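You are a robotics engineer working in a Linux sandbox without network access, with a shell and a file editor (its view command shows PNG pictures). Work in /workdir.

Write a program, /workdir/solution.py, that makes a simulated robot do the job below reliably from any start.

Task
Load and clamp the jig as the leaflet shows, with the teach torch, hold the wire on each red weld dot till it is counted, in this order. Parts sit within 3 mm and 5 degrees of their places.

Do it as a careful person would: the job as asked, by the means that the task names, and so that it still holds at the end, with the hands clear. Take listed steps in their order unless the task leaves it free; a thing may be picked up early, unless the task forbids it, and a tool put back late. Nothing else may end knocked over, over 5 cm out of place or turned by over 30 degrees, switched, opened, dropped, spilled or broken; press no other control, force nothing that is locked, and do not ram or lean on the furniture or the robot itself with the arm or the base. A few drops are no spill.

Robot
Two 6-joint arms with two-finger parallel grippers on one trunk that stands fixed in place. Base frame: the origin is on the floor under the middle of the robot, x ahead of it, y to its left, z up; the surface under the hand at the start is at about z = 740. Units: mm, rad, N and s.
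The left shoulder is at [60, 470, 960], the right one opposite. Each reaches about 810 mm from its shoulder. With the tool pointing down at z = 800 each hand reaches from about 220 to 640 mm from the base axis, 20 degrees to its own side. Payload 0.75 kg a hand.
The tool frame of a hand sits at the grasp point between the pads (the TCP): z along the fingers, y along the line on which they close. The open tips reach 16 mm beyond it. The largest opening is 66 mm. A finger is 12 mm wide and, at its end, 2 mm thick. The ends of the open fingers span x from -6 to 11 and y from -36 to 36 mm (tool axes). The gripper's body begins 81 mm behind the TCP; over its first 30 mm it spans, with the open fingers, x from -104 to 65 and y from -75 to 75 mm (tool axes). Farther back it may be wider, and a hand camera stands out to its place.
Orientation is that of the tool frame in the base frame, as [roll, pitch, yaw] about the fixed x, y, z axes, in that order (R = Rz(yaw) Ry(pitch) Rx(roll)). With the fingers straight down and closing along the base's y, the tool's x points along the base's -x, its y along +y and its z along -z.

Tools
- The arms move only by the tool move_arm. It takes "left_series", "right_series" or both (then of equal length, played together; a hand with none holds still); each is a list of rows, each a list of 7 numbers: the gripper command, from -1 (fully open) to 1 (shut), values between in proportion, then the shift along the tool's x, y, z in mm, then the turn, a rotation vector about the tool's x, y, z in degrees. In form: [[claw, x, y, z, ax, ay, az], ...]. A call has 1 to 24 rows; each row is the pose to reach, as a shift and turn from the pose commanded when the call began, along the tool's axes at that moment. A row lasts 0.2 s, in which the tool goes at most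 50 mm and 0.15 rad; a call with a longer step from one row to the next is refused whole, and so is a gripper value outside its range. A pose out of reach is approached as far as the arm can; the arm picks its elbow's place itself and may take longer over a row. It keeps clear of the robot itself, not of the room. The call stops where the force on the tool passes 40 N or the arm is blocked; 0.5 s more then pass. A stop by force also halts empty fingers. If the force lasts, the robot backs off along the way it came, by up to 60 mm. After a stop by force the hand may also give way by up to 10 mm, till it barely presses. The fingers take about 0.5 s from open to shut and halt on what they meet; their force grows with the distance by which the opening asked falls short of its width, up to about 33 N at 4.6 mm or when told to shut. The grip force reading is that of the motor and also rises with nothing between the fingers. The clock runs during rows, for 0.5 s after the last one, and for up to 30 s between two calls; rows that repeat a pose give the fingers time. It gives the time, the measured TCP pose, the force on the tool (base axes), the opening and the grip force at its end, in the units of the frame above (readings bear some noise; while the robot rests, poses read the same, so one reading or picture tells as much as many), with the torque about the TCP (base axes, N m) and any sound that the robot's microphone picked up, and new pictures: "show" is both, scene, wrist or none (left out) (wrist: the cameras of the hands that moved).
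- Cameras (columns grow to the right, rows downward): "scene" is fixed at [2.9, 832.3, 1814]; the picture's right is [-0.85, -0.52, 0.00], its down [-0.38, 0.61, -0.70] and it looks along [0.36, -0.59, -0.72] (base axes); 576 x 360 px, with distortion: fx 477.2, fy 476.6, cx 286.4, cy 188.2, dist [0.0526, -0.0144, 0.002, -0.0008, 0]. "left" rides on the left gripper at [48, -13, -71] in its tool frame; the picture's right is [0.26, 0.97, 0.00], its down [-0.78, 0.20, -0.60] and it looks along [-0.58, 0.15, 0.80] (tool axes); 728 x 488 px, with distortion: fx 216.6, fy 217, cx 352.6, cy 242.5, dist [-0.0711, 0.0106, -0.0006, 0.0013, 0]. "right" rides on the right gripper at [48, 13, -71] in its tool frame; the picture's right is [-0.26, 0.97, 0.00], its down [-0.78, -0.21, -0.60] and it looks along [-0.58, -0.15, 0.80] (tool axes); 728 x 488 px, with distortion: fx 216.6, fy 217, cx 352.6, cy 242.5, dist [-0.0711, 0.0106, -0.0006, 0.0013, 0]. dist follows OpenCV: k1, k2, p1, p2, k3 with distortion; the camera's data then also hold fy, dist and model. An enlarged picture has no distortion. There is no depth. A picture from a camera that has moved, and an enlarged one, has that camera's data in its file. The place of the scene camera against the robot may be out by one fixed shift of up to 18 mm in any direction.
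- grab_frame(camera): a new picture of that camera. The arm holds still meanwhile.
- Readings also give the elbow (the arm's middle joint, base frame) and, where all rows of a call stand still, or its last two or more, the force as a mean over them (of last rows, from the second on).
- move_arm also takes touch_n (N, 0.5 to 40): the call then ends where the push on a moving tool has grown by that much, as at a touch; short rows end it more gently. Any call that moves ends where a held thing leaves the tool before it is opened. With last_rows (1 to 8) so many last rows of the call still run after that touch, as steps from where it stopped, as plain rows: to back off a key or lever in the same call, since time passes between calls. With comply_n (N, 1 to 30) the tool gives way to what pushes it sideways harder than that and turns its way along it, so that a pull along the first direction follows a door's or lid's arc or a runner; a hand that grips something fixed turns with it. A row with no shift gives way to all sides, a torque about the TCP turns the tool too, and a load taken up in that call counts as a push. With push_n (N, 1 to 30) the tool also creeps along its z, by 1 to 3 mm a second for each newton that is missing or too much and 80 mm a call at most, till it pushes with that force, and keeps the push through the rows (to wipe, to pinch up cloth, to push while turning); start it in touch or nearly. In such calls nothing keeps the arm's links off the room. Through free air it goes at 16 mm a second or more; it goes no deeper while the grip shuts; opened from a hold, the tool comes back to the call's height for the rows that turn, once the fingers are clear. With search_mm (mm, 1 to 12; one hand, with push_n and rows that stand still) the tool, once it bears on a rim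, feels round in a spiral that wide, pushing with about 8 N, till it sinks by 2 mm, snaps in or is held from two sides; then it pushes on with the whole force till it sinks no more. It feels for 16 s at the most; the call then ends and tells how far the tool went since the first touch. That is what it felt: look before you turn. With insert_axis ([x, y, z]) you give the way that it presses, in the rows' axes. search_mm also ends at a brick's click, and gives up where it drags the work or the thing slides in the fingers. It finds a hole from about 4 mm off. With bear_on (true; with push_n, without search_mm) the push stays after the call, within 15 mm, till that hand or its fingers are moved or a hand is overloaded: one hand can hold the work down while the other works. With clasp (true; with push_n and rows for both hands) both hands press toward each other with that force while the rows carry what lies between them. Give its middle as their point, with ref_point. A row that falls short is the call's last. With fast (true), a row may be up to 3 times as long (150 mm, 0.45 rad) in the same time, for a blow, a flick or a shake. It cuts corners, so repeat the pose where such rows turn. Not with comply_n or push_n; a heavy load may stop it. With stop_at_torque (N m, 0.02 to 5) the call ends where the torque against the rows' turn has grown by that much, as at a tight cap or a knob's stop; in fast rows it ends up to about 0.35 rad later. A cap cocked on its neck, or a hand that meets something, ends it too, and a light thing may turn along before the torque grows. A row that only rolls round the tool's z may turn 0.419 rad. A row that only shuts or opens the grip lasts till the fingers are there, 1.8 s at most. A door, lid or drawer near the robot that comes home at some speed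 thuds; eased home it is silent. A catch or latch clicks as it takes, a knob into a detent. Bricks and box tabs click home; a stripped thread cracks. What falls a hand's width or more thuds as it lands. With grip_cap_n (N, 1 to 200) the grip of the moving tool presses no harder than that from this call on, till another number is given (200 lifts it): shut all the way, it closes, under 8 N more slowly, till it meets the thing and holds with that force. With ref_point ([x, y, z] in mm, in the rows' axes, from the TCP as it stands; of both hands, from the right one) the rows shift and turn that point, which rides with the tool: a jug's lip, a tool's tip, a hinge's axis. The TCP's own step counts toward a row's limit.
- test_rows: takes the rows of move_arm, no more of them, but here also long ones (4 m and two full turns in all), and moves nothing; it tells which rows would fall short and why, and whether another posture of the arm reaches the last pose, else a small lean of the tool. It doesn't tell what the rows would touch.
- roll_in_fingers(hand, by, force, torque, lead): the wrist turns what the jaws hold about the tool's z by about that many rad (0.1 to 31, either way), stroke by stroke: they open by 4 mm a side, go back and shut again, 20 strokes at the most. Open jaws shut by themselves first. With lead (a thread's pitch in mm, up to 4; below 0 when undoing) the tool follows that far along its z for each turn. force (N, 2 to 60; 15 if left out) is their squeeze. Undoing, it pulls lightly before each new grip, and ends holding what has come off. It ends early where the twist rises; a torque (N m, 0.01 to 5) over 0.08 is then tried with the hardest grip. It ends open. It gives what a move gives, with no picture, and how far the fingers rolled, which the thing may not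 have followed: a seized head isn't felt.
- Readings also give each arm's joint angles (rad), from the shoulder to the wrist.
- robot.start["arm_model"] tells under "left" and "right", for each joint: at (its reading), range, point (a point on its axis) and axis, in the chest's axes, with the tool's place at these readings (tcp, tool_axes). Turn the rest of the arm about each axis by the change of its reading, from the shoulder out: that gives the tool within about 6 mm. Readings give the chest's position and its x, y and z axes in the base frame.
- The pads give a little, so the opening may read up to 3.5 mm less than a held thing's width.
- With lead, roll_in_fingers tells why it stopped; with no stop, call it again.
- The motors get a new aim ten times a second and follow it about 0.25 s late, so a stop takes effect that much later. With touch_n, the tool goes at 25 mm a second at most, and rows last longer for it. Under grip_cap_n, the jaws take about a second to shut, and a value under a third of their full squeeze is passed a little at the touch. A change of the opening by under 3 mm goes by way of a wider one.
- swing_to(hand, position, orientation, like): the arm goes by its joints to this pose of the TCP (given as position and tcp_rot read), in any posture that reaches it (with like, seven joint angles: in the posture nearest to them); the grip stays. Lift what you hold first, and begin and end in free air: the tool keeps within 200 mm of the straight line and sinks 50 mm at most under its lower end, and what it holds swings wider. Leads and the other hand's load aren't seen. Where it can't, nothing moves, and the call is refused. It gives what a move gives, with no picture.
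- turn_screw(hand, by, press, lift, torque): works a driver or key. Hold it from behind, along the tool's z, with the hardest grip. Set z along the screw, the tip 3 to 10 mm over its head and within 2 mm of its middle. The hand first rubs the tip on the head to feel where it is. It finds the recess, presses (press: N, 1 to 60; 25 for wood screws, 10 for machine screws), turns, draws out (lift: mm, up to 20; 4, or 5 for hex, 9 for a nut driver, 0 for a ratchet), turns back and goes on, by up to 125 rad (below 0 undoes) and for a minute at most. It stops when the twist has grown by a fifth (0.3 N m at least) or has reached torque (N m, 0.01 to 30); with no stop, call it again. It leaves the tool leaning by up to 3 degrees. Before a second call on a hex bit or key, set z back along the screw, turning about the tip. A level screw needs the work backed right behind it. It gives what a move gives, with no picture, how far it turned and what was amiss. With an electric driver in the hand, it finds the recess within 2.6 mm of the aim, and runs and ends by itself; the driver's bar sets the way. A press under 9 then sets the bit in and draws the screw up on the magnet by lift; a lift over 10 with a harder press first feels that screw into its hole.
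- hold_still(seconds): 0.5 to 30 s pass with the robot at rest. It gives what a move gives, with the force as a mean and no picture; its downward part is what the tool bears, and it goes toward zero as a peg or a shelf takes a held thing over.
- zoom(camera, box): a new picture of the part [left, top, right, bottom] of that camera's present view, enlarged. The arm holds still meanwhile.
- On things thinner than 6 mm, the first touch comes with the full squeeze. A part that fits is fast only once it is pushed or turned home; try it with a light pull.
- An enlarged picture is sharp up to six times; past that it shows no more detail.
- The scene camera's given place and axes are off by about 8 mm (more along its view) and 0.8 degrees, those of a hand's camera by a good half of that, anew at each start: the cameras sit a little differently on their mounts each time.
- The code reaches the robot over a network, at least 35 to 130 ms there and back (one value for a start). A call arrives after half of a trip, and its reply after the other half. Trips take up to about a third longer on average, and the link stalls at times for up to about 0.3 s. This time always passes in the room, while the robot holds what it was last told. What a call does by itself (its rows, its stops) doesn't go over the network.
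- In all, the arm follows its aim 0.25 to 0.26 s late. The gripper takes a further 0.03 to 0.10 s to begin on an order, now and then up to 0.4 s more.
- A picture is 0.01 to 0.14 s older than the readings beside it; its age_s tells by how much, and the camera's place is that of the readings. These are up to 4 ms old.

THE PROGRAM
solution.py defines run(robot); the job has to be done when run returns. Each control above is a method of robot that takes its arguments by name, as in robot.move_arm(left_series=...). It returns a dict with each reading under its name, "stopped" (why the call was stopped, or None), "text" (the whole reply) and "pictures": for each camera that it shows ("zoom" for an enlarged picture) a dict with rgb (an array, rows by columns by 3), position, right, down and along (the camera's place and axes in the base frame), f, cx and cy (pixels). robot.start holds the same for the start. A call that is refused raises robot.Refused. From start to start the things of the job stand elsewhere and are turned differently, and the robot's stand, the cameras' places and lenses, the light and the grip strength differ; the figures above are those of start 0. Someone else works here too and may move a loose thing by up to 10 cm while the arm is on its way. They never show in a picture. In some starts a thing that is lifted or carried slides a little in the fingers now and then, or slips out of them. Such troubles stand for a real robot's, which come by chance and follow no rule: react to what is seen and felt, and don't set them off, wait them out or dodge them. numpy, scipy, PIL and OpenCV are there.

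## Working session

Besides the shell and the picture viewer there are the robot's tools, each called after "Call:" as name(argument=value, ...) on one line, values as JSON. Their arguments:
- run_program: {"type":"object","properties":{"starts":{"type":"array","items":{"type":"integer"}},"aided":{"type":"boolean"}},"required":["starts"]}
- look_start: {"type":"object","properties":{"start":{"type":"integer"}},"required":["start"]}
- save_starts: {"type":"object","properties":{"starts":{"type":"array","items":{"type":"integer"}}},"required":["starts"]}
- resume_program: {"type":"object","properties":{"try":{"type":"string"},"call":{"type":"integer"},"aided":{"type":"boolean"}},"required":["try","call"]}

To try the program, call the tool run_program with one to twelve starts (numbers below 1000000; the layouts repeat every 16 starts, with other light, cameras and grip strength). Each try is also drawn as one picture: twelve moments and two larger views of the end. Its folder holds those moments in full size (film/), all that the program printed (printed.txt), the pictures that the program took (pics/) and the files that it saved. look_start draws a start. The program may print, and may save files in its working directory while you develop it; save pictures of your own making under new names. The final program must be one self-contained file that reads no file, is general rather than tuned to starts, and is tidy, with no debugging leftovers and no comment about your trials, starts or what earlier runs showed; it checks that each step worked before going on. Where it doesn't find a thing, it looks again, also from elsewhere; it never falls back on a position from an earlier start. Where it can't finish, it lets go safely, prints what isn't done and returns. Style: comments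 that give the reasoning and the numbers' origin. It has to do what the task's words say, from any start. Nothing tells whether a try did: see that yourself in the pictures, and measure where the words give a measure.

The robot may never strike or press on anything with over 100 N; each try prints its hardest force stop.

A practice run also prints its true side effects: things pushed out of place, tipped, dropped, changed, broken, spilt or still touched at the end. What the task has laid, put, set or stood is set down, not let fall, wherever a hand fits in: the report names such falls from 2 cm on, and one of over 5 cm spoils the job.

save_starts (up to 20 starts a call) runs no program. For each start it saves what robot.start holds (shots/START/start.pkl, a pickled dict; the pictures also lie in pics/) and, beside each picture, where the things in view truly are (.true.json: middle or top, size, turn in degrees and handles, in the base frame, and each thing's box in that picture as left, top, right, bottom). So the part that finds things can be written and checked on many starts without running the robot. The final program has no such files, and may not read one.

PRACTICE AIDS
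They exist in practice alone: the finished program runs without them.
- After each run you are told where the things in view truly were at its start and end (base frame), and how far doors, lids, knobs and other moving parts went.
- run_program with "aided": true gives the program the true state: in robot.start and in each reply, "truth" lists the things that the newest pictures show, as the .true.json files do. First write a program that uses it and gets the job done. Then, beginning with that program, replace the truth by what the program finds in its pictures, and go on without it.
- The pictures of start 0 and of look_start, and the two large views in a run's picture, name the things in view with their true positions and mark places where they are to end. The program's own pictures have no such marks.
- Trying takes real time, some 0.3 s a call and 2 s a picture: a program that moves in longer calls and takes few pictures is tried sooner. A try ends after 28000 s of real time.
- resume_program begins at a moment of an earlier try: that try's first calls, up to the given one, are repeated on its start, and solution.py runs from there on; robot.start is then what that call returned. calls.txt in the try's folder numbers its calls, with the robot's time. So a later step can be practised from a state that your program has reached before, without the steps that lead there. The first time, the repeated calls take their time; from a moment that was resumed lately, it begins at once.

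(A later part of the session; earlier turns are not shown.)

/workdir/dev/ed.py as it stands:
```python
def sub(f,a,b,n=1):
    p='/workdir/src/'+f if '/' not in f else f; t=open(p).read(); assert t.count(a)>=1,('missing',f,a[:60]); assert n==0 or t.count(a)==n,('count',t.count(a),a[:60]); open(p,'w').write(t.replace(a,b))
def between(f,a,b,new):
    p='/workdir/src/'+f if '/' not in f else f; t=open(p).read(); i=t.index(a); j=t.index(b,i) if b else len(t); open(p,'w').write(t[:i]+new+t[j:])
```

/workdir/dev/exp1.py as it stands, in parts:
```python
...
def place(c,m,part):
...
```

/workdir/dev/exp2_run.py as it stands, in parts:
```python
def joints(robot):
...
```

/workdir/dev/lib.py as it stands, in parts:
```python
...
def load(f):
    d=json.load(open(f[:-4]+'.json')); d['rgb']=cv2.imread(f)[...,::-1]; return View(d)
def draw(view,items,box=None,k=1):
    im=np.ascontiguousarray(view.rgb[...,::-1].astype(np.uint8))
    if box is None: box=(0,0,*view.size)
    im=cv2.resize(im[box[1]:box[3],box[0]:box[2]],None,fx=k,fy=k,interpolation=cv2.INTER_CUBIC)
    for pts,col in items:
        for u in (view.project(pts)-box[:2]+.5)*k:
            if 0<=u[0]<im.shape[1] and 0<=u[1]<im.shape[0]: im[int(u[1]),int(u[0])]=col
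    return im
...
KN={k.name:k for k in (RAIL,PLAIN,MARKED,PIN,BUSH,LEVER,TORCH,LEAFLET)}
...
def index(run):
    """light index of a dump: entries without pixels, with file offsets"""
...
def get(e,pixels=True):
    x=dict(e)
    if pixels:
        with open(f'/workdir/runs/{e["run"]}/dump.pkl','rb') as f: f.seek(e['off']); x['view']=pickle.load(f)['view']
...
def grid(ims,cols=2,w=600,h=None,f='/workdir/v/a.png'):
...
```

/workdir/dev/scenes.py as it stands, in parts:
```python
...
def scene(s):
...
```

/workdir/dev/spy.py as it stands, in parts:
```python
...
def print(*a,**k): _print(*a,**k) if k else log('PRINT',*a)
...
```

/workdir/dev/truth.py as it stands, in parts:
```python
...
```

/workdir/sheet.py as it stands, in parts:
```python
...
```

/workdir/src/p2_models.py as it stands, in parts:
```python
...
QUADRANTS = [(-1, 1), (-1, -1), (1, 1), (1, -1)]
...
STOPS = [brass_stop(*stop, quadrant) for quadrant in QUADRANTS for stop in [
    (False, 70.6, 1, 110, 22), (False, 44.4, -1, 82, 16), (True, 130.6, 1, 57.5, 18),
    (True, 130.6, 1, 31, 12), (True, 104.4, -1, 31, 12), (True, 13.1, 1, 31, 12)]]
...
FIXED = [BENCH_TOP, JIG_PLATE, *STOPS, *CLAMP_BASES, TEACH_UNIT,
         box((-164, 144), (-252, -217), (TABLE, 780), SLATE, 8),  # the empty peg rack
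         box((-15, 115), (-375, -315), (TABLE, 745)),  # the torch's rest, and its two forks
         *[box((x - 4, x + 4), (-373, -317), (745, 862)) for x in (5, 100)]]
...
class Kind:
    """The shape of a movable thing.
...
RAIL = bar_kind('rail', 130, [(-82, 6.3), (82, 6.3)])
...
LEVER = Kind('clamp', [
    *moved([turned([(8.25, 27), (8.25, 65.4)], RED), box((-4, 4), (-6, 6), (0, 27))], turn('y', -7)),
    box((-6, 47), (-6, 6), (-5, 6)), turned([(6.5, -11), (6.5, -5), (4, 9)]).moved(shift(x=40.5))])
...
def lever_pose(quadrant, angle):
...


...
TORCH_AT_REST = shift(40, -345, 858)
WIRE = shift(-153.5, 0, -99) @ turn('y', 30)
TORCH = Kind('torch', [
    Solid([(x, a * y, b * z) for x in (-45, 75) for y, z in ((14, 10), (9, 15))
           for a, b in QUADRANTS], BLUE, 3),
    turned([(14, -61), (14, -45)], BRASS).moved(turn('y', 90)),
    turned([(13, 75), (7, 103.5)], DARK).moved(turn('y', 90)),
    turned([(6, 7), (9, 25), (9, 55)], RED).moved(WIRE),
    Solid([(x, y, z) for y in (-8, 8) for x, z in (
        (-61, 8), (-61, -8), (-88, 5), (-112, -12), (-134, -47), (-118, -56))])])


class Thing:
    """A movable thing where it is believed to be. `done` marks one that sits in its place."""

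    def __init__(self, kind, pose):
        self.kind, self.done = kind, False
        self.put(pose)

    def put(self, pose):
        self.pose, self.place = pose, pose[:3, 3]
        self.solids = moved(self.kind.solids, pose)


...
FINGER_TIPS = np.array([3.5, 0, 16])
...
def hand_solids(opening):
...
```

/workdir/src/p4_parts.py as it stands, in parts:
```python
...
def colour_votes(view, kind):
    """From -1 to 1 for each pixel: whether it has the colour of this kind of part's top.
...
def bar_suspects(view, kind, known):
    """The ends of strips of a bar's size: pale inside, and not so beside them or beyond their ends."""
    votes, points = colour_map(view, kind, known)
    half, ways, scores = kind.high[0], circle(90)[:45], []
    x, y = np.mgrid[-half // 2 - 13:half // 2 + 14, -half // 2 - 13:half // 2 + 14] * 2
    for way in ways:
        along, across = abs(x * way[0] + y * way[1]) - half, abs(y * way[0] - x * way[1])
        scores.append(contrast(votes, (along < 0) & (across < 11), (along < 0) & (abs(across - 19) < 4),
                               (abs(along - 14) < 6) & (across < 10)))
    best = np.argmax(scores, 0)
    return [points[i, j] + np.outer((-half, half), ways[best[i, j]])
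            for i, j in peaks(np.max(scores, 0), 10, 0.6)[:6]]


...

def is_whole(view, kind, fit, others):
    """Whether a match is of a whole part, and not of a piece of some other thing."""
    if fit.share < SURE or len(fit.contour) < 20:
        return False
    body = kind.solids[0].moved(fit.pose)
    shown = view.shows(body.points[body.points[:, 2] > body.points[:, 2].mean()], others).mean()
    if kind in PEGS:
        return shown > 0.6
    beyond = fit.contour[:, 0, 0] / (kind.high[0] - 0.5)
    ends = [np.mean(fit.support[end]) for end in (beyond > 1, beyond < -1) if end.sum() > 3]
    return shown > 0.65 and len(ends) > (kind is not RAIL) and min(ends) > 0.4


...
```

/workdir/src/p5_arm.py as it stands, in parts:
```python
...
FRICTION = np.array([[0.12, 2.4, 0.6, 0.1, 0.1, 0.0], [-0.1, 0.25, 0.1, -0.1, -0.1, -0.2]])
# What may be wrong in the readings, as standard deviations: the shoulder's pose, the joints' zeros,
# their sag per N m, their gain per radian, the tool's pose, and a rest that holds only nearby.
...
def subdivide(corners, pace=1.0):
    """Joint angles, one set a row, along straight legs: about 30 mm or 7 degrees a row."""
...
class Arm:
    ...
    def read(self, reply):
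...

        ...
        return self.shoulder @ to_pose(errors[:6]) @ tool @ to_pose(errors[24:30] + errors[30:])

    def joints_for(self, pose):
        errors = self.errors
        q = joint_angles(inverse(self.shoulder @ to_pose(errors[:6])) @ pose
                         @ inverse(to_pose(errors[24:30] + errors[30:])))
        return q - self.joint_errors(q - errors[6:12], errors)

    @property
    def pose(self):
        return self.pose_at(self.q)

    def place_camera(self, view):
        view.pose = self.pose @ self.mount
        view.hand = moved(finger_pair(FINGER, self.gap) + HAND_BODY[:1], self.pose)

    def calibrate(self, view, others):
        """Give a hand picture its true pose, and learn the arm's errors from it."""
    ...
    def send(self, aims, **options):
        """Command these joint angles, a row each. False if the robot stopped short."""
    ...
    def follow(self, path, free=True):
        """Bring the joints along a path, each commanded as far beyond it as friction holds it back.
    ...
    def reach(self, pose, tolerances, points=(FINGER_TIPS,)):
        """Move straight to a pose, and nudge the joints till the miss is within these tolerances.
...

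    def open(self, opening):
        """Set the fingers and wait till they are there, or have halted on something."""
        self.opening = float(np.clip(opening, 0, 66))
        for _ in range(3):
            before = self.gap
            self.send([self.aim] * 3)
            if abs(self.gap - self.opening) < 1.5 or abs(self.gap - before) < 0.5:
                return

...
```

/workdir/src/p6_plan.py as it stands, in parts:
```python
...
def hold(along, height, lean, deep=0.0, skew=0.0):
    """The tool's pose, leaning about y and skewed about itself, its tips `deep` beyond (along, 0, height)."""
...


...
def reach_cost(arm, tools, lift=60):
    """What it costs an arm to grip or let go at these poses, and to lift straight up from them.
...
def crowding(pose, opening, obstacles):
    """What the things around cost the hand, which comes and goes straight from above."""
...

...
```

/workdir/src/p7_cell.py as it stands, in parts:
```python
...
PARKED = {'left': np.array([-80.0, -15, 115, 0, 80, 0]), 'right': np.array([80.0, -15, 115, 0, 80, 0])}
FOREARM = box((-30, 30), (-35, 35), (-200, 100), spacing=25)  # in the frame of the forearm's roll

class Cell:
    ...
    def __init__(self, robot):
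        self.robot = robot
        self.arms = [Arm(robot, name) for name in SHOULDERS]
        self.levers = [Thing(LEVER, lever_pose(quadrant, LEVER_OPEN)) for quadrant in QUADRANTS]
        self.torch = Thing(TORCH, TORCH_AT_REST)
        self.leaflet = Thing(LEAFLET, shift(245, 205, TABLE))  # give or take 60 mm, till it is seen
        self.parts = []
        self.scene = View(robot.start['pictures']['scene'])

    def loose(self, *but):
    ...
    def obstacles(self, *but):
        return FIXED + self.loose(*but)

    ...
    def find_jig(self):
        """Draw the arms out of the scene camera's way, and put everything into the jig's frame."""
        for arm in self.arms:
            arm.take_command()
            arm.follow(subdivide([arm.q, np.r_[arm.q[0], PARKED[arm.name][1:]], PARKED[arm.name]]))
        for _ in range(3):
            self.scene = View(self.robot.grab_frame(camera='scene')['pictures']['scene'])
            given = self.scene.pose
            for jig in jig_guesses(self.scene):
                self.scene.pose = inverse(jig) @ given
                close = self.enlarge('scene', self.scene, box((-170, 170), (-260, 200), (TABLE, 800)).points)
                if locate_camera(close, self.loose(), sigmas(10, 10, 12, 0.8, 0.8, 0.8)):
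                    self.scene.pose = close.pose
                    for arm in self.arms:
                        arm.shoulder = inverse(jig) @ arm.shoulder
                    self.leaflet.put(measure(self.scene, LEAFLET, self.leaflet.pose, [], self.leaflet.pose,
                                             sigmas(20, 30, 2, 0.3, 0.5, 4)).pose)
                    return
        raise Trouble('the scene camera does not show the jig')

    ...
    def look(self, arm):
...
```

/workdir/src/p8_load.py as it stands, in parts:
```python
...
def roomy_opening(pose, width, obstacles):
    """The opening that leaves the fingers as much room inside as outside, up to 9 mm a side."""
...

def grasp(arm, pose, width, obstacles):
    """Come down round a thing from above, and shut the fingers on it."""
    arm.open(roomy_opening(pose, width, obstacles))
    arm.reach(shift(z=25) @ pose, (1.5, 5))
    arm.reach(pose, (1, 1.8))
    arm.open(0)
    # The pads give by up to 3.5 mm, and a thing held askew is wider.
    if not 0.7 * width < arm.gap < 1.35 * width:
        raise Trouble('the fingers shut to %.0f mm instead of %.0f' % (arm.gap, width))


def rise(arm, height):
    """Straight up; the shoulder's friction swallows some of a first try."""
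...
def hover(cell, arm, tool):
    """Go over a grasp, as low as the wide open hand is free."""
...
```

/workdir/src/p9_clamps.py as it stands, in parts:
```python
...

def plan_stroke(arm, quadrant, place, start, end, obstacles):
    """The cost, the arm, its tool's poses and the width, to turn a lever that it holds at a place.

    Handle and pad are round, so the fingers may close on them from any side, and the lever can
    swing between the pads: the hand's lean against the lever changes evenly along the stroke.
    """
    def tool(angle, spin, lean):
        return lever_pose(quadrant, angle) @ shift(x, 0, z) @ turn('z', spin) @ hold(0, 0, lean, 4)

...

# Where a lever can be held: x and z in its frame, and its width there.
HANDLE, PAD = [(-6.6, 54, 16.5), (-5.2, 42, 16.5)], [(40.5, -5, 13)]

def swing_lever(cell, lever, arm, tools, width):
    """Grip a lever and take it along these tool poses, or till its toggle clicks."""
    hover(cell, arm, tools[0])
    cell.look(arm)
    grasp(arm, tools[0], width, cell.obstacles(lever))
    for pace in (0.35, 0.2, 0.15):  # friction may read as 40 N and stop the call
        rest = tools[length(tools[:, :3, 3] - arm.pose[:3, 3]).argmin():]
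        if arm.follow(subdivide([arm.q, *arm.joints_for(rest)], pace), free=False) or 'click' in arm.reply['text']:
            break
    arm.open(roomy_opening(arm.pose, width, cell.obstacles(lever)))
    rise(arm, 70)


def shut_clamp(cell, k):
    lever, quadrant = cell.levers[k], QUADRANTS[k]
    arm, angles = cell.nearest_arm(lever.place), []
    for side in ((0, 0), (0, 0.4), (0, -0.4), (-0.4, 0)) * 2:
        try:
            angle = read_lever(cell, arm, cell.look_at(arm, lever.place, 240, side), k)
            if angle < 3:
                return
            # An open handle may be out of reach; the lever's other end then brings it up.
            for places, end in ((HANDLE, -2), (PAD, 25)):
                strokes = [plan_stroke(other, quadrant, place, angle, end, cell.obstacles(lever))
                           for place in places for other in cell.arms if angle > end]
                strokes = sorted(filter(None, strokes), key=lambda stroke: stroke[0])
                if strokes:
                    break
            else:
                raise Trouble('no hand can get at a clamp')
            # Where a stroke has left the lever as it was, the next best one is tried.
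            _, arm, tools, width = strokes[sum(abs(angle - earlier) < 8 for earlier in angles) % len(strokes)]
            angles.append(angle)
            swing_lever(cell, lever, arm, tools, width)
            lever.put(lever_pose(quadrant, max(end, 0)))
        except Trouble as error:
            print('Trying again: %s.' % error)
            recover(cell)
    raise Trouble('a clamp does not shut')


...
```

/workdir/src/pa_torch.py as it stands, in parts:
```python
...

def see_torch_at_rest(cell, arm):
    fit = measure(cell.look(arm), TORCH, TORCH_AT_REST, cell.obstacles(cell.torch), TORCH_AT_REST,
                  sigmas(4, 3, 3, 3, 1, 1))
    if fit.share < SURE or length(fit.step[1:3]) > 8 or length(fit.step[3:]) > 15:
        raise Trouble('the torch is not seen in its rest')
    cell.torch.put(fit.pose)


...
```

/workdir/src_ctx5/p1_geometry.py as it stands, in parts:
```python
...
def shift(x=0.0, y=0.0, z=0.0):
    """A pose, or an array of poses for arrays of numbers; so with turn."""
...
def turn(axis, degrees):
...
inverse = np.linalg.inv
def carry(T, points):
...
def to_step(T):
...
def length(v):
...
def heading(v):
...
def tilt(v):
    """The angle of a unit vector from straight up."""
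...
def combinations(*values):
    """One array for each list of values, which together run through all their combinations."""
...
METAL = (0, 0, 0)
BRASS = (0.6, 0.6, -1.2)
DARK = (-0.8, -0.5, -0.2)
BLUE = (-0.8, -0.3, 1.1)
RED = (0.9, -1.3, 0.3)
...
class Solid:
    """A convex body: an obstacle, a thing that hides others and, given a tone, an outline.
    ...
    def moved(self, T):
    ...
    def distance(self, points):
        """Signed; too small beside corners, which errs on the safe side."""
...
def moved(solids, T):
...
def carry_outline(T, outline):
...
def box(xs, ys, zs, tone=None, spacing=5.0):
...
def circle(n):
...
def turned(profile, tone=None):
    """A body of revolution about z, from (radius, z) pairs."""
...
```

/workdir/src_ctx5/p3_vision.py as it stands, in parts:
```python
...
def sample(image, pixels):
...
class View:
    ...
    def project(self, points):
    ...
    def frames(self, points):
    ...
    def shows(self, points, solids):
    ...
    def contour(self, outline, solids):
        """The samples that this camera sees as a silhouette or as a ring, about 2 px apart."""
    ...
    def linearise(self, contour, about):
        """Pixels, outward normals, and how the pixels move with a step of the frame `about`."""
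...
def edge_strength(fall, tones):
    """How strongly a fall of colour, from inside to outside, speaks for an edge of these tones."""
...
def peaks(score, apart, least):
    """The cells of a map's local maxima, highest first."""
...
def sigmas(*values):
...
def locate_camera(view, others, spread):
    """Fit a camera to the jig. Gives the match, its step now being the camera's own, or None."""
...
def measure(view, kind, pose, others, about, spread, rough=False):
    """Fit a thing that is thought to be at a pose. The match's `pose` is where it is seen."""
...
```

```bash
cd /workdir/dev && export OMP_NUM_THREADS=1 OPENBLAS_NUM_THREADS=1; cat > fittorch.py <<'E'
from lib import *
P=dict(x0=-45,x1=75,w=14,h=15,c=5,ce=5,n0=-61,n1=-46,nr=13.5,neck=7,b0=11,b1=6,bx=103.5,z0=14,r0=6.5,z1=28,r1=9,z2=56,rc=9,z3=64,ang=30,off=0,dz=0)
def kind(p):
    g=type('o',(),p); W=shift(-153.5+g.off,0,-99-g.dz)@turn('y',g.ang)
    return Kind('torch',[Solid([(x,a*y,b*z) for x,ys in ((g.x0,[(g.w-g.c,g.h-g.c)]),(g.x1,[(g.w-g.c,g.h-g.c)]),*[(x,[(g.w,g.h-g.c),(g.w-g.c,g.h)]) for x in (g.x0+g.ce,g.x1-g.ce)]) for y,z in ys for a,b in QUADRANTS],BLUE,3),
     Solid([(x,y*g.nr,z*g.nr) for x in (g.n0,g.n1) for y,z,_ in circle(6)],BRASS,2),
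     turned([(g.b0,75),(g.b1,g.bx)],DARK).moved(turn('y',90)),
     turned([(g.r0,g.z0),(g.r1,g.z1),(g.r1,g.z2)],RED).moved(W),turned([(g.rc,g.z2),(g.rc,g.z3)],DARK).moved(W),
     turned([(g.neck,-78),(g.neck,g.n0)],METAL).moved(turn('y',90)),turned([(g.neck,g.z3),(g.neck,85)],METAL).moved(W)])
V=[]
for run in ('013_start16','013_start25','013_start26','013_start29'):
    k=0; took=False
    for e in index(run):
        th=dict(e['things']); T=th['torch']; v=get(e,False)['view']
        took|=length(T[:3,3]-TORCH_AT_REST[:3,3])>15
        if not took:
            T=TORCH_AT_REST
            if e['tag'] in('look_at','see_torch_at_rest') and k<9 and v.shows(carry(T,TORCH.points[::10]),[]).mean()>.7 and length(v.eye-T[:3,3])<260 and v.shows(np.array([s.points[0] for s in STOPS]),[]).mean()>.3: V.append([get(e),T,True]); k+=1
        elif (e['tag']=='zoom' and v.frames(carry(T,TORCH.points[::10])).mean()>.1): V.append([get(e),T,False])
print(len(V),sum(v[2] for v in V))
def refit(K,first):
    sh=[]
    for v in V:
        if v[2]: T=shift(z=P['dz'])@TORCH_AT_REST; f=measure(v[0]['view'],K,T,FIXED,T,sigmas(.6,.6,.3,.08,.08,.08))
        else: T=v[1]; f=measure(v[0]['view'],K,T,FIXED,T,sigmas(2,2,2,.6,1,.6))
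        v[1]=f.pose; sh.append(f.share); v[0]['view'].gradients={}
    print(np.array(sh).round(2).tolist(),np.mean(sh))
def score(p):
    K=kind(p); tot=0
    for d,T,_ in V:
        v=d['view']; c=v.contour(carry_outline(T,K.outline),moved(K.solids,T)+FIXED[-2:])
        if len(c)<8: continue
        px,nm,_=v.linearise(c,T); s=edge_strength(sample(v.rgb,px-nm*.8)-sample(v.rgb,px+nm*.8),c[:,4]); s=np.sign(s)*np.sqrt(abs(s))
        for tone in (BLUE,BRASS,DARK,RED,METAL):
            m=(c[:,4]==tone).all(1); tot+=s[m].sum()/(m.sum()+5)
    return tot
for it,st in enumerate((.8,.5,.3,.2)):
    refit(kind(P),it==0)
    for k in P:
        if k=='dz': continue
        c=[P[k]+st*j*(3 if k in('z1',) else 1) for j in (-2,-1,0,1,2)]; P[k]=c[int(np.argmax([score({**P,k:x}) for x in c]))]
    print({k:round(x,1) for k,x in P.items()},np.mean([to_step(inverse(TORCH_AT_REST)@v[1]) for v in V if v[2]],0),flush=True)
refit(kind(P),False); K=kind(P); ims=[]
for d,T,_ in [V[1],V[4],V[-1],V[-2],V[-5],V[-6]]:
    v=d['view']; c=v.contour(carry_outline(T,K.outline),moved(K.solids,T)); m=np.clip(v.project(carry(T,[(-80,0,-30)]))[0],(150,120),v.size-(150,120)).astype(int); ims.append(draw(v,[(c[:,0],(255,255,0))],(m[0]-150,m[1]-120,m[0]+150,m[1]+120),5/3))
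grid(ims,3,500,400)
E
timeout 560 python3 fittorch.py
```

```text
43 15
[0.76, 0.69, 0.66, 0.7, 0.49, 0.48, 0.63, 0.45, 0.47, 0.59, 0.62, 0.65, 0.66, 0.61, 0.64, 0.63, 0.72, 0.64, 0.76, 0.77, 0.5, 0.63, 0.53, 0.48, 0.74, 0.52, 0.53, 0.68, 0.66, 0.65, 0.65, 0.61, 0.63, 0.72, 0.75, 0.75, 0.7, 0.77, 0.77, 0.77, 0.72, 0.67, 0.77] 0.6468560136719994
{'x0': -45.0, 'x1': 75.0, 'w': 14.0, 'h': 15.0, 'c': 5.0, 'ce': 5.0, 'n0': -61.0, 'n1': -46.8, 'nr': 12.7, 'neck': 7.0, 'b0': 11.8, 'b1': 6.0, 'bx': 103.5, 'z0': 14.0, 'r0': 6.5, 'z1': 30.4, 'r1': 9.0, 'z2': 57.6, 'rc': 9.0, 'z3': 64.0, 'ang': 30.0, 'off': 0.0, 'dz': 0} [-0.05  0.42 -0.46 -0.    0.02  0.02]
[0.77, 0.73, 0.73, 0.75, 0.57, 0.59, 0.67, 0.49, 0.49, 0.63, 0.61, 0.65, 0.67, 0.62, 0.65, 0.69, 0.73, 0.68, 0.76, 0.81, 0.48, 0.7, 0.56, 0.52, 0.77, 0.59, 0.55, 0.68, 0.67, 0.67, 0.66, 0.61, 0.62, 0.75, 0.76, 0.75, 0.72, 0.75, 0.78, 0.76, 0.74, 0.71, 0.79] 0.671189892630281
{'x0': -44.5, 'x1': 75.0, 'w': 14.0, 'h': 15.0, 'c': 5.0, 'ce': 5.0, 'n0': -61.0, 'n1': -46.8, 'nr': 12.7, 'neck': 8.0, 'b0': 11.8, 'b1': 6.0, 'bx': 103.5, 'z0': 13.5, 'r0': 6.5, 'z1': 30.4, 'r1': 9.0, 'z2': 58.6, 'rc': 9.5, 'z3': 65.0, 'ang': 30.0, 'off': 0.0, 'dz': 0} [-0.2   0.51 -0.53 -0.01  0.02  0.02]
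[0.82, 0.77, 0.71, 0.76, 0.56, 0.58, 0.74, 0.45, 0.51, 0.67, 0.63, 0.65, 0.71, 0.63, 0.64, 0.72, 0.75, 0.69, 0.78, 0.81, 0.52, 0.66, 0.63, 0.48, 0.76, 0.57, 0.55, 0.67, 0.69, 0.67, 0.67, 0.61, 0.62, 0.75, 0.76, 0.77, 0.77, 0.75, 0.77, 0.79, 0.76, 0.75, 0.79] 0.6829098944420438
{'x0': -44.2, 'x1': 75.3, 'w': 14.0, 'h': 15.0, 'c': 5.0, 'ce': 5.3, 'n0': -61.0, 'n1': -46.8, 'nr': 12.4, 'neck': 8.3, 'b0': 11.8, 'b1': 6.3, 'bx': 103.5, 'z0': 13.5, 'r0': 6.5, 'z1': 31.3, 'r1': 9.0, 'z2': 59.2, 'rc': 9.5, 'z3': 65.6, 'ang': 30.0, 'off': 0.3, 'dz': 0} [-0.32  0.67 -0.51 -0.01  0.    0.01]
[0.81, 0.77, 0.73, 0.78, 0.6, 0.61, 0.78, 0.44, 0.52, 0.75, 0.66, 0.67, 0.75, 0.67, 0.68, 0.73, 0.76, 0.69, 0.79, 0.81, 0.56, 0.71, 0.61, 0.5, 0.7, 0.58, 0.61, 0.7, 0.71, 0.71, 0.68, 0.6, 0.62, 0.78, 0.76, 0.78, 0.73, 0.78, 0.76, 0.79, 0.76, 0.73, 0.78] 0.6961379180122325
{'x0': -44.2, 'x1': 75.3, 'w': 14.0, 'h': 15.0, 'c': 5.0, 'ce': 5.7, 'n0': -61.2, 'n1': -46.4, 'nr': 12.2, 'neck': 8.3, 'b0': 11.6, 'b1': 6.5, 'bx': 103.5, 'z0': 13.5, 'r0': 6.7, 'z1': 30.7, 'r1': 8.8, 'z2': 59.6, 'rc': 9.3, 'z3': 66.0, 'ang': 30.0, 'off': 0.3, 'dz': 0} [-0.56  0.61 -0.48 -0.01  0.02  0.01]
[0.82, 0.77, 0.72, 0.77, 0.62, 0.61, 0.8, 0.43, 0.47, 0.75, 0.68, 0.68, 0.74, 0.68, 0.7, 0.74, 0.77, 0.7, 0.77, 0.81, 0.55, 0.64, 0.61, 0.44, 0.75, 0.6, 0.59, 0.68, 0.72, 0.72, 0.68, 0.61, 0.65, 0.77, 0.75, 0.79, 0.8, 0.78, 0.76, 0.78, 0.76, 0.77, 0.8] 0.6979570445275209
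```

View /workdir/v/a.png

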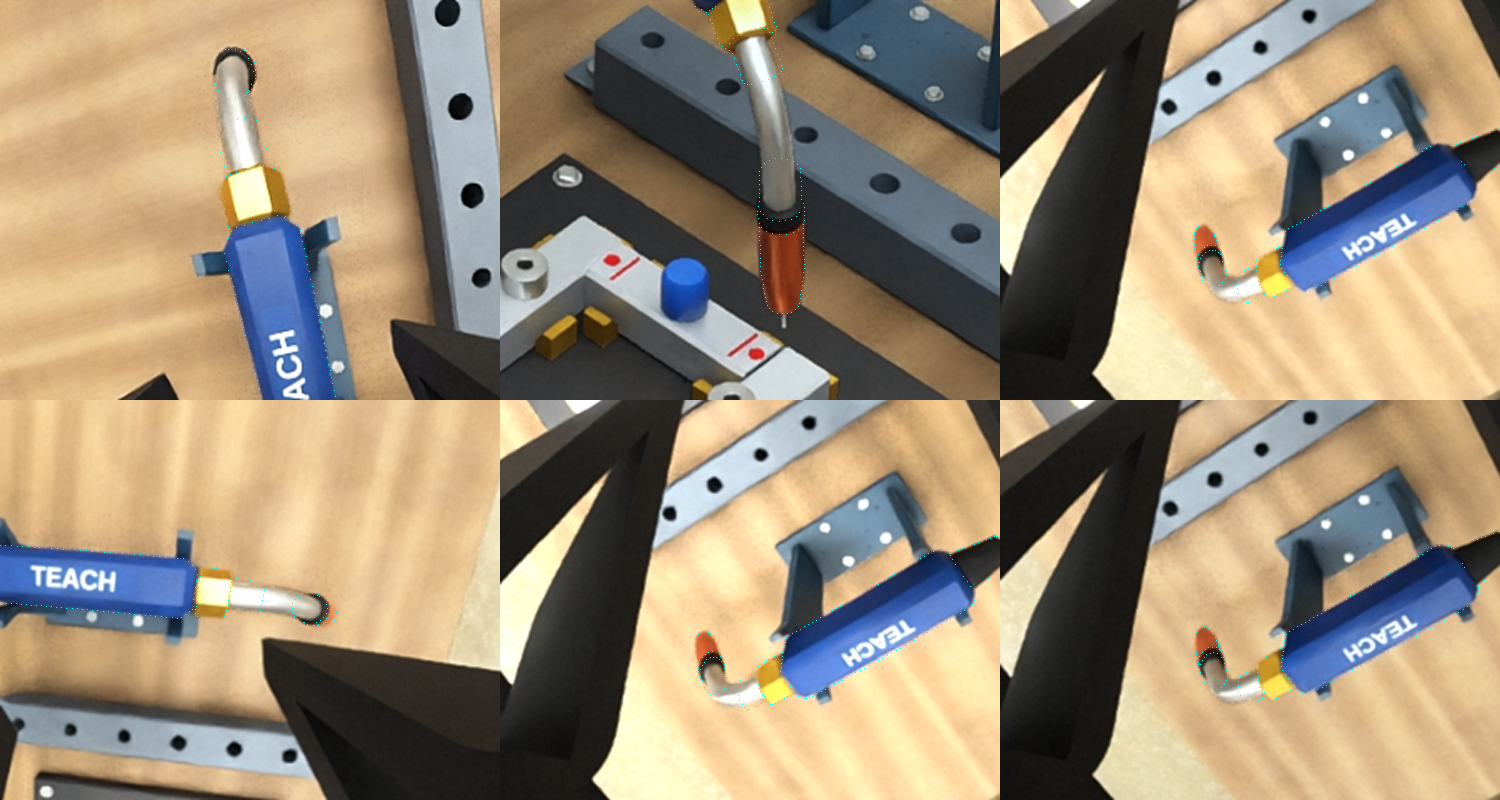

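```bash
cd /workdir/dev && export OMP_NUM_THREADS=1 OPENBLAS_NUM_THREADS=1; cp -r ../src ../src_ctx6a; cat ed.py; python3 - <<'E'
from ed import *
s=open('/workdir/src/p2_models.py').read()
a=s.index("TORCH = Kind('torch'"); b=s.index("\n\nclass Thing")
s=s[:a]+'''TORCH = Kind('torch', [
    Solid([(15 + end * x, a * y, b * z) for x, y, z in ((60, 8, 9), (54, 14, 9), (54, 8, 15))
           for end in (-1, 1) for a, b in QUADRANTS], BLUE, 3),
    Solid([(x, y, z) for x in (-61, -46) for y, z, _ in circle(6) * 12.2], BRASS, 2),
    turned([(11.6, 75), (6.4, 103.5)], DARK).moved(turn('y', 90)),
    *moved([turned([(6.6, 13.5), (8.9, 30.5), (8.9, 59.5)], RED), turned([(9.3, 59.5), (9.3, 66)], DARK),
            turned([(1, 0), (1, 14)])], WIRE),
    Solid([(x, y, z) for y in (-6, 6) for x, z in (
        (-61, 6), (-61, -6), (-86, 3), (-108, -12), (-126, -39), (-115, -45))])])
'''+s[b:]
open('/workdir/src/p2_models.py','w').write(s)
E
cat > b_torch.py <<'E'
from lib import *
for run in sys.argv[1:]:
    J=pickle.load(open(f'/workdir/runs/{run}/joints.pkl','rb')); grip=None
    for e in index(run):
        T=dict(e['things'])['torch']
        if length(T[:3,3]-TORCH_AT_REST[:3,3])<15 or e['tag']!='zoom': continue
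        d=get(e); v=d['view']; tool=e['tool'] if 'tool' in e else [j[-1] for j in J if j[1]<=e['n']][-1]; pads=tool@shift(*FINGER_TIPS)
        t=[t for t in e['truth'] if t['name']=='teach torch']
        def vs(P):
            if not t: return ''
            return '%s yaw%.0f tilt%.0f'%((carry(P,(-25,0,-42))-(np.array(t[0]['centre'])-e['J']*(1,1,0))).round(1),(heading(P[:3,0])-t[0]['yaw'])%360-180,tilt(P[:3,2])-t[0]['tilt'])
        if e['side']=='right':
            f=measure(v,TORCH,T,FIXED,pads,sigmas(2.5,.5,3,2,2.5,1)); f=measure(v,TORCH,f.pose,FIXED,pads,sigmas(2.5,.5,3,2,2.5,1)); grip=inverse(f.pose)@tool; print(e['n'],'hand %.2f'%f.share,to_step(grip@turn('y',180)).round(1),vs(f.pose))
        elif v.frames((T@WIRE)[:3,3]):
            T=tool@inverse(grip); v.hand=moved(hand_solids(28),tool); th=[Thing(KN[a],p) for a,p in e['things'] if a not in('torch','clamp')]; so=sum([t.solids for t in th],[])
            c=locate_camera(v,so+moved(TORCH.solids,T),sigmas(.3,.3,.3,.03,.03,.03))
            f=measure(v,TORCH,T,FIXED+so,pads,sigmas(1,1,1,.8,1,.6)); print(e['n'],'   scene cal',c and round(c.share,2),'%.2f'%f.share,((f.pose-T)@WIRE)[:3,3].round(1),'wire',(f.pose@WIRE)[:3,3].round(1),vs(f.pose))
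E
python3 b_torch.py 013_start16 013_start26
```

```text
def sub(f,a,b,n=1):
    p='/workdir/src/'+f if '/' not in f else f; t=open(p).read(); assert t.count(a)>=1,('missing',f,a[:60]); assert n==0 or t.count(a)==n,('count',t.count(a),a[:60]); open(p,'w').write(t.replace(a,b))
def between(f,a,b,new):
    p='/workdir/src/'+f if '/' not in f else f; t=open(p).read(); i=t.index(a); j=t.index(b,i) if b else len(t); open(p,'w').write(t[:i]+new+t[j:])
656 hand 0.79 [ 8.  -0.3  3.4  1.6 21.1  0.4] [ 0.4  0.6 -0.7] yaw0 tilt-0
659 hand 0.81 [ 7.9 -0.3  3.4  1.6 21.   0.4] [ 0.7 -0.  -0.5] yaw-0 tilt0
661    scene cal 0.74 0.66 [-0.8  0.2  1.8] wire [ -50.4 -121.4  801.2] [ 0.3 -0.5  0.8] yaw-0 tilt-0
671    scene cal 0.74 0.69 [-1.6  0.7  2.3] wire [ -51.4 -118.7  796.5] [ 0.9 -0.1  0.3] yaw1 tilt-1
676 hand 0.85 [ 8.2 -0.3  3.4  1.7 21.1  0.3] [ 0.1  0.2 -0.1] yaw0 tilt0
680    scene cal 0.77 0.75 [0.1 0.7 2.7] wire [  37.5 -111.6  806. ] [-0.5 -1.   0.4] yaw-0 tilt-1
687    scene cal 0.76 0.76 [0.7 0.4 2.5] wire [  36.2 -111.1  793.4] [-0.7 -1.5  0.9] yaw-0 tilt-1
692 hand 0.79 [ 8.1 -0.3  3.5  1.6 21.1  0.3] [-0.2 -0.4  0.2] yaw0 tilt1
695    scene cal 0.7 0.83 [ 2.4 -2.  -0.9] wire [ 43.1 118.6 794.7] [ 0.  -1.3 -0.3] yaw-1 tilt0
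704    scene cal 0.7 0.83 [ 2.6 -2.1 -0.7] wire [ 38.2 118.6 780.1] [-0.3 -1.5 -0.5] yaw-1 tilt1
709 hand 0.80 [ 8.3 -0.2  3.6  1.5 21.3  0.2] [-0.6 -0.3 -0.6] yaw-0 tilt1
711    scene cal 0.53 0.82 [ 3.  -1.5 -0.6] wire [-42.7 119.8 802. ] [ 0.1 -2.  -0.2] yaw-1 tilt1
718    scene cal 0.52 0.81 [ 3.  -2.  -0.9] wire [-41.4 119.3 786.5] [-0.1 -1.6 -0.9] yaw-1 tilt1
724 hand 0.79 [ 8.3 -0.2  3.6  1.4 21.1  0.1] [ 0.4  1.3 -0.5] yaw-0 tilt-0
702 hand 0.59 [  7.2   0.1   8.7  48.8   3.5 172.4] [3.1 2.9 0.6] yaw0 tilt2
705 hand 0.73 [  6.8   0.   10.8  44.8   0.9 174.1] [ 0.5 -0.5 -0.5] yaw0 tilt0
709    scene cal 0.84 0.69 [-0.4  0.4  2.1] wire [ -44.8 -118.9  798. ] [ 0.8 -0.2  0.3] yaw1 tilt0
714    scene cal 0.84 0.70 [ 0.9 -2.6 -1. ] wire [ -41.6 -121.3  777.6] [ 0.9 -1.8 -0.3] yaw-0 tilt1
719 hand 0.76 [  6.8   0.6  10.5  44.6   3.7 173.8] [1.7 0.2 0. ] yaw-0 tilt1
721    scene cal 0.87 0.75 [-2.7 -0.8  0.9] wire [  39.  -114.7  796.1] [ 1.1 -1.2  0.4] yaw1 tilt1
725    scene cal 0.87 0.71 [-3.  -0.6  1.3] wire [  40.  -112.9  783.3] [ 0.2 -0.6  1.3] yaw0 tilt0
730 hand 0.66 [  7.9  -0.3  11.3  44.    0.4 174. ] [ 0.6  0.1 -0.2] yaw0 tilt0
737    scene cal 0.77 0.81 [ 0.9 -4.1 -2.9] wire [ 40.9 118.  797.2] [ 0.1 -1.2 -0.5] yaw-0 tilt0
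749    scene cal 0.76 0.81 [ 1.4 -4.9 -3. ] wire [ 39.1 115.2 777.5] [-0.1 -2.  -0.4] yaw-1 tilt0
754 hand 0.67 [  9.   -0.2  11.4  44.3   1.9 173.9] [ 1.5  1.4 -0.3] yaw0 tilt-1
756    scene cal 0.76 0.75 [-1.7 -4.6 -2.5] wire [-43.3 113.6 789.8] [ 0.2 -1.5 -0.8] yaw-0 tilt1
761    scene cal 0.76 0.78 [-1.3 -4.7 -3. ] wire [-40.5 118.4 787. ] [ 0.4 -1.6 -0.3] yaw-0 tilt1
767 hand 0.76 [  7.    0.   11.1  43.7   3.1 173.7] [-0.1  2.7 -0.6] yaw1 tilt-0
```

```bash
cd /workdir/dev && export OMP_NUM_THREADS=1 OPENBLAS_NUM_THREADS=1; python3 - <<'E'
from ed import *
between('p9_clamps.py','def plan_stroke','# Where a lever can be held','''# In a stretched arm the friction of shoulder and elbow adds up to a reading of over 40 N, which
# stops the call, if they turn opposite ways. So in a stroke the elbow turns along with the shoulder.
ELBOW_SHARE = 0.25


def plan_stroke(arm, quadrant, place, start, end, obstacles):
    """The cost, the arm, its tool's poses and the width, to turn a lever that it holds at a place.

    Handle and pad are round, so the fingers may close on them from any side, and the lever can
    swing between the pads. The wrist only rises or sinks, and the hand swings from it.
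    """
    def tool(angle, lean):
        return lever_pose(quadrant, angle) @ shift(x, 0, z) @ turn('z', spin) @ hold(0, 0, lean, 4)

    def elbow(angle, lean):
        return arm.joints_for(tool(angle, lean))[..., 1:3] @ (-ELBOW_SHARE, 1)

    x, z, width = place
    angles, step = np.linspace(start, end, 2 + int((start - end) / 4), retstep=True)
    spin, lean = combinations(range(0, 360, 15), range(-160, 161, 3))
    kept, strokes = elbow(start, lean), [tool(start, lean)]
    costs = np.sin(np.radians(spin)) ** 2
    for angle in angles[1:]:
        lean = lean + step * np.cos(np.radians(spin))
        for _ in range(4):
            miss, slope = elbow(angle, lean) - kept, elbow(angle, lean + 0.5) - elbow(angle, lean - 0.5)
            lean = lean - np.clip(miss * slope / (slope ** 2 + 0.01), -2, 2)
        strokes.append(tool(angle, lean))
        costs += miss ** 2 / 10
    strokes, best = np.stack(strokes, 1), (np.inf,)
    costs += reach_cost(arm, strokes).mean(1)
    # The lever's other end is in the way too; only at the ends of the stroke do the fingers open.
    far_end = [solid for solid in LEVER.solids if solid.distance(np.array([x, 0, z])) > 25]
    checks = [(0, 8), (-1, 8)] + [(k, 0) for k in range(3, len(angles) - 1, 3)]
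    for i in np.argsort(costs):
        for k, wider in checks:
            if costs[i] < best[0]:
                around = obstacles + moved(far_end, lever_pose(quadrant, angles[k]))
                costs[i] += 2 * crowding(strokes[i, k], width + wider, around) / len(checks)
        if costs[i] < best[0]:
            best = costs[i], arm, strokes[i], width
    return best if len(best) > 1 else None


''')
between('p9_clamps.py','def swing_lever','def shut_clamp(','''def swing_lever(cell, lever, arm, tools, width):
    """Grip a lever, lightly so that it can swing, and take it along these tool poses or till it clicks."""
    hover(cell, arm, tools[0])
    cell.look(arm)
    grasp(arm, tools[0], width, cell.obstacles(lever), 14)
    for pace in (0.35, 0.2, 0.15):
        path = arm.joints_for(tools[length(tools[:, :3, 3] - arm.pose[:3, 3]).argmin():])
        path[:, 2] = arm.q[2] + ELBOW_SHARE * (path[:, 1] - arm.q[1])
        arm.goal = arm.q
        if arm.follow(subdivide([arm.q, *path], pace), free=False) or arm.reply.get('heard') == 'click':
            break
    arm.open(roomy_opening(arm.pose, width, cell.obstacles(lever)))
    rise(arm, 70)


''')
sub('p9_clamps.py',"""            # An open handle may be out of reach; the lever's other end then brings it up.
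            for places, end in ((HANDLE, -2), (PAD, 25)):""","""            # The soft wrist trails by some 10 degrees of the lever's turn, so a stroke goes beyond shut.
            # An open handle may be out of reach; the lever's other end then brings it up.
            for places, end in ((HANDLE, -10), (PAD, 25)):""")
sub('p8_load.py',"def grasp(arm, pose, width, obstacles):","def grasp(arm, pose, width, obstacles, squeeze=FULL_SQUEEZE):")
sub('p8_load.py',"    arm.reach(pose, (1, 1.8))\n    arm.open(0)","    arm.reach(pose, (1, 1.8))\n    arm.open(0, squeeze)")
between('p5_arm.py','    def open(self, opening):','    @property\n    def load_pose','''    def open(self, opening, squeeze=FULL_SQUEEZE):
        """Set the fingers and wait till they are there, or have halted on something."""
        self.opening = float(np.clip(opening, 0, 66))
        for _ in range(4):
            before = self.gap
            self.send([self.aim] * (3 if squeeze == FULL_SQUEEZE else 7), grip_cap_n=squeeze)
            if abs(self.gap - self.opening) < 1.5 or abs(self.gap - before) < 0.5:
                return

''')
sub('p5_arm.py',"# What may be wrong in the readings","FULL_SQUEEZE = 200  # N: as a cap on the grip, this lifts it\n# What may be wrong in the readings")
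sub('p7_cell.py',"FOREARM = box(","STAND = box((-250, 165), (-700, 700), (780, 826), spacing=200)  # under the arms, in the robot's frame\nFOREARM = box(")
sub('p7_cell.py',"        self.parts = []\n","        self.stand, self.parts = STAND, []\n")
sub('p7_cell.py',"return FIXED + self.loose(*but)","return [*FIXED, self.stand, *self.loose(*but)]")
sub('p7_cell.py',"                    self.scene.pose = close.pose\n","                    self.scene.pose, self.stand = close.pose, STAND.moved(inverse(jig))\n")
sub('p4_parts.py',"peaks(np.max(scores, 0), 10, 0.6)[:6]]","peaks(np.max(scores, 0), 10, 0.5 if kind is RAIL else 0.6)[:6]]")
sub('p4_parts.py','def is_whole(','''def could_be_rail(view, pose, others):
    """Whether what looks like a tube may go on: beyond an end is neither bare bench nor another thing."""
    votes = colour_votes(view, RAIL)
    for end in (-1, 1):
        strip = carry(pose, combinations(end * np.arange(58, 150, 5), (-7, 7), [11]).T)
        bare = view.shows(strip, others) & (sample(votes, view.project(strip)) < -0.5)
        if bare.sum() < 6 and min(solid.distance(strip).min() for solid in others) > -3:
            return True
    return False


def is_whole(''')
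sub('p4_parts.py',"""    return shown > 0.65 and len(ends) > (kind is not RAIL) and min(ends) > 0.4""","""    if kind is not RAIL and (len(ends) < 2 or could_be_rail(view, fit.pose, others)):
        return False
    return shown > 0.6 and min(ends, default=0) > 0.4""")
E
cat t3.py scenes.py | head -60; cat b_id.py
```

```text
import sys; sys.path.insert(0,'/workdir/dev')
from scenes import *
class R: pass
def desc(m): 
    g=m.grip@shift(*FINGER_TIPS); return '%s%+.0f%s'%(m.arm.name[0],np.degrees(np.arctan2(-g[0,2],-g[2,2])),'@%.0f'%g[0,3] if m.part.kind in BARS and abs(g[0,3])>1 else '')
def world(s):
    v,T,J=scene(s); lf=Thing(LEAFLET,measure(v,LEAFLET,shift(245,205,740),[],shift(245,205,740),sigmas(20,30,2,.3,.5,4)).pose)
    r=R(); r.start=pickle.load(open(f'/workdir/shots/{s}/start.pkl','rb')); arms=[Arm(r,n) for n in('left','right')]
    for a in arms: a.shoulder=shift(*-J)@a.shoulder
    parts=true_parts(T,J); oth=[Thing(LEVER,lever_pose(q,100)) for q in QUADRANTS]+[Thing(TORCH,TORCH_AT_REST),lf]
    return arms,parts,oth
if __name__=='__main__':
  for s in map(int,sys.argv[1:]):
    arms,parts,oth=world(s)
    obs=lambda p:FIXED+sum([t.solids for t in parts+oth if t is not p],[])
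    out=[]; t0=time.time()
    def go(p,slots):
        txt=''
        for i in range(4):
            m=plan_move(arms,p,slots,obs(p))
            if not m: txt+='FAIL'; break
            txt+=('(%.0f)'%m.cost if i==0 else ',')+desc(m); p.put(levelled(p.kind,m.target))
            if (distance_between(p.kind,p.pose,slots[0])<4 if slots else True): break
        return txt
    for p in parts:
        if p.kind is BUSH and abs(p.place[0])<95 and abs(p.place[1])<155: out.append('c'+go(p,[]))
    for i,(k,tg) in enumerate(SLOTS):
        c=[p for p in parts if p.kind is k and not p.done]
        if not c: continue
        p=min(c,key=lambda p:length(p.place-tg[:3,3])); out.append(k.name[:2]+go(p,[tg]+([SLOTS[1][1]] if i==0 else [])))
        p.put(tg); p.done=True
    print(s,' '.join(out),round(time.time()-t0),flush=True)
import sys; sys.path.insert(0,'/workdir/dev')
from lib import *
from layouts import things
def scene(s):
    T=things(s); J=np.array([t for t in T if t['name']=='small weld jig'][0]['centre']); J[2]=0
    v=View(pickle.load(open(f'/workdir/shots/{s}/start.pkl','rb'))['pictures']['scene']); v.pose=shift(*-J)@v.pose
    fit=match(v,JIG_OUTLINE,FIXED,[],v.pose,sigmas(10,10,12,.8,.8,.8)); v.pose=v.pose@inverse(to_pose(fit.step)); return v,T,J
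if __name__=='__main__':
    ims=[]
    for s in range(16):
        v,T,J=scene(s); print(s,[(t['name'],np.array(t['centre'])-J,t['yaw'],t['size']) for t in T if t['name'] not in KINDS and 'clamp' not in t['name'] and 'jig' not in t['name'] and 'torch' not in t['name']])
        xs,ys=np.arange(520,-320,-3.),np.arange(760,-700,-3.); im=np.ascontiguousarray(from_above(v,740,xs,ys)[0][...,::-1].astype(np.uint8))
        P=lambda x,y:(int((760-y)/3),int((520-x)/3))
        cv2.line(im,P(225,450),P(245,20),(0,0,255)); cv2.line(im,P(370,-90),P(370,-315),(0,0,255)); cv2.line(im,P(-215,700),P(-215,-700),(0,255,0)); cv2.putText(im,str(s),(3,14),0,.5,(0,255,255)); ims.append(im)
    sheet(ims,'/workdir/v/a.png',4)
import sys; sys.path.insert(0,'/workdir/dev'); from b_sus import *
from layouts import things
def bench(runs,out,per=5):
    rng=np.random.default_rng(0); R=[]
    for run,nmax in runs:
        I=[e for e in index(run) if e['tag']=='zoom' and e['n']<nmax]; cnt=collections.Counter(); nf=0
        for j in rng.permutation(len(I)):
            e=I[j]; d=get(e,False); v=d['view']; T=true_parts(things(int(run.split('start')[1])%16) if run in ('010_start0','010_start2','010_start6') else d['truth'],d['J']); known=FIXED+[x for n,p in d['things'] if KN[n] not in BARS+PEGS for x in Thing(KN[n],p).solids]; jobs=[]
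            for t in T:
                key=(t.kind.name,*t.place.round()); oth=known+[x for o in T if o is not t for x in o.solids]; b=t.solids[0].points
                if (cnt[key]>=per and e['side']!='scene') or distance_between(t.kind,t.pose,rested(t.kind,t.pose))>3 or tilt(unit(v.eye-t.place))>62 or v.shows(b[b[:,2]>b[:,2].mean()],oth).mean()<(.7 if t.kind is RAIL else .9): continue
                if t.kind in BARS and t.place[2]>760: continue
                cnt[key]+=1; a=(carry(t.pose,[t.kind.high*(x,0,1) for x in(-1,1)]) if t.kind in BARS else anchor(t)[None]); a=a+rng.normal(0,2,3)+rng.normal(0,1.5,a.shape)
                jobs.append((t,[PLAIN,MARKED] if t.kind in(PLAIN,MARKED) else [t.kind],a,oth))
            c=v.on_level([v.size/2],765)
            if nf<25 and all(min(x.distance(c[0]) for x in t.solids)>35 for t in T):
                nf+=1; oth=known+[x for o in T for x in o.solids]; jobs.append((None,[BUSH],c,oth))
                if nf%3==0: jobs+=[(None,[PIN],c,oth),(None,[PLAIN,MARKED],c+np.outer((-44,44),circle(7)[nf%7]),oth)]
            if jobs: v=get(e)['view']
            for t,kinds,a,oth in jobs:
                t0=time.time(); p=identify(v,kinds,a,oth,False); f=identify.fit; k=p.kind if p else t.kind if t else kinds[0]
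                f.pose=settled(v,k,f.pose,rested(k,f.pose)); R.append(dict(run=run,n=e['n'],cls=(t.kind.name[:4]+('L' if t.pose[2,2]<.9 else '') if t else 'F'+kinds[0].name[:4]),ok=bool(p),share=f.share,err=distance_between(k,f.pose,t.pose)+50*(k is not t.kind) if t else 0,t=time.time()-t0,pose=f.pose,kind=k.name,side=e['side'],true=t.pose if t else None))
    pickle.dump(R,open(out,'wb'))
def report(R):
    for c in sorted({r['cls'] for r in R}):
        X=[r for r in R if r['cls']==c]; print(c,len(X),'ok',sum(r['ok'] for r in X),'bad',sum(r['ok'] and r['err']>5 for r in X),'share',np.percentile([r['share'] for r in X],[0,10,50,90,100]),'err',np.percentile([r['err'] for r in X],[50,90]),'t %.1f'%np.mean([r['t'] for r in X]))
def crops(X,cols=6,sz=230):
    ims=[]
    for r in X:
        v=at(r['run'],r['n'])['view']; k=KN[r['kind']]; u=v.project(carry(r['pose'],k.points)); c=((u.min(0)+u.max(0))/2).astype(int); h=int(min(np.ptp(u,axis=0).max()*.7+10,v.size[1]/2-1)); c=np.clip(c,h,v.size-h)
        pts=v.contour(carry_outline(r['pose'],k.outline),moved(k.solids,r['pose']))[:,0]; im=draw(v,[(pts,(255,0,255))] if len(pts) else [],(*(c-h),*(c+h)),sz/2/h); im=cv2.resize(im,(sz,sz))
        cv2.putText(im,'%s:%d %s %.2f %.0f %d'%(r['run'][9:],r['n'],r['cls'],r['share'],r['err'],r['ok']),(2,12),0,.42,(0,255,255)); ims.append(im)
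    sheet(ims,'/workdir/v/a.png',cols,1)
if __name__=='__main__':
    if sys.argv[1]=='a': bench([('010_start0',330),('010_start2',470),('010_start9',80)],'/tmp/ida.pkl')
    if sys.argv[1]=='b': bench([('010_start6',200),('010_start10',250),('010_start13',700)],'/tmp/idb.pkl')
    if sys.argv[1]=='r':
        R=sum([pickle.load(open(f'/tmp/id{x}.pkl','rb')) for x in 'ab'],[]); report(R); crops([r for r in R if (r['ok'] if r['cls'][0]=='F' else not r['ok'] or r['err']>5)][int(sys.argv[2])::int(sys.argv[3])][:24])
```

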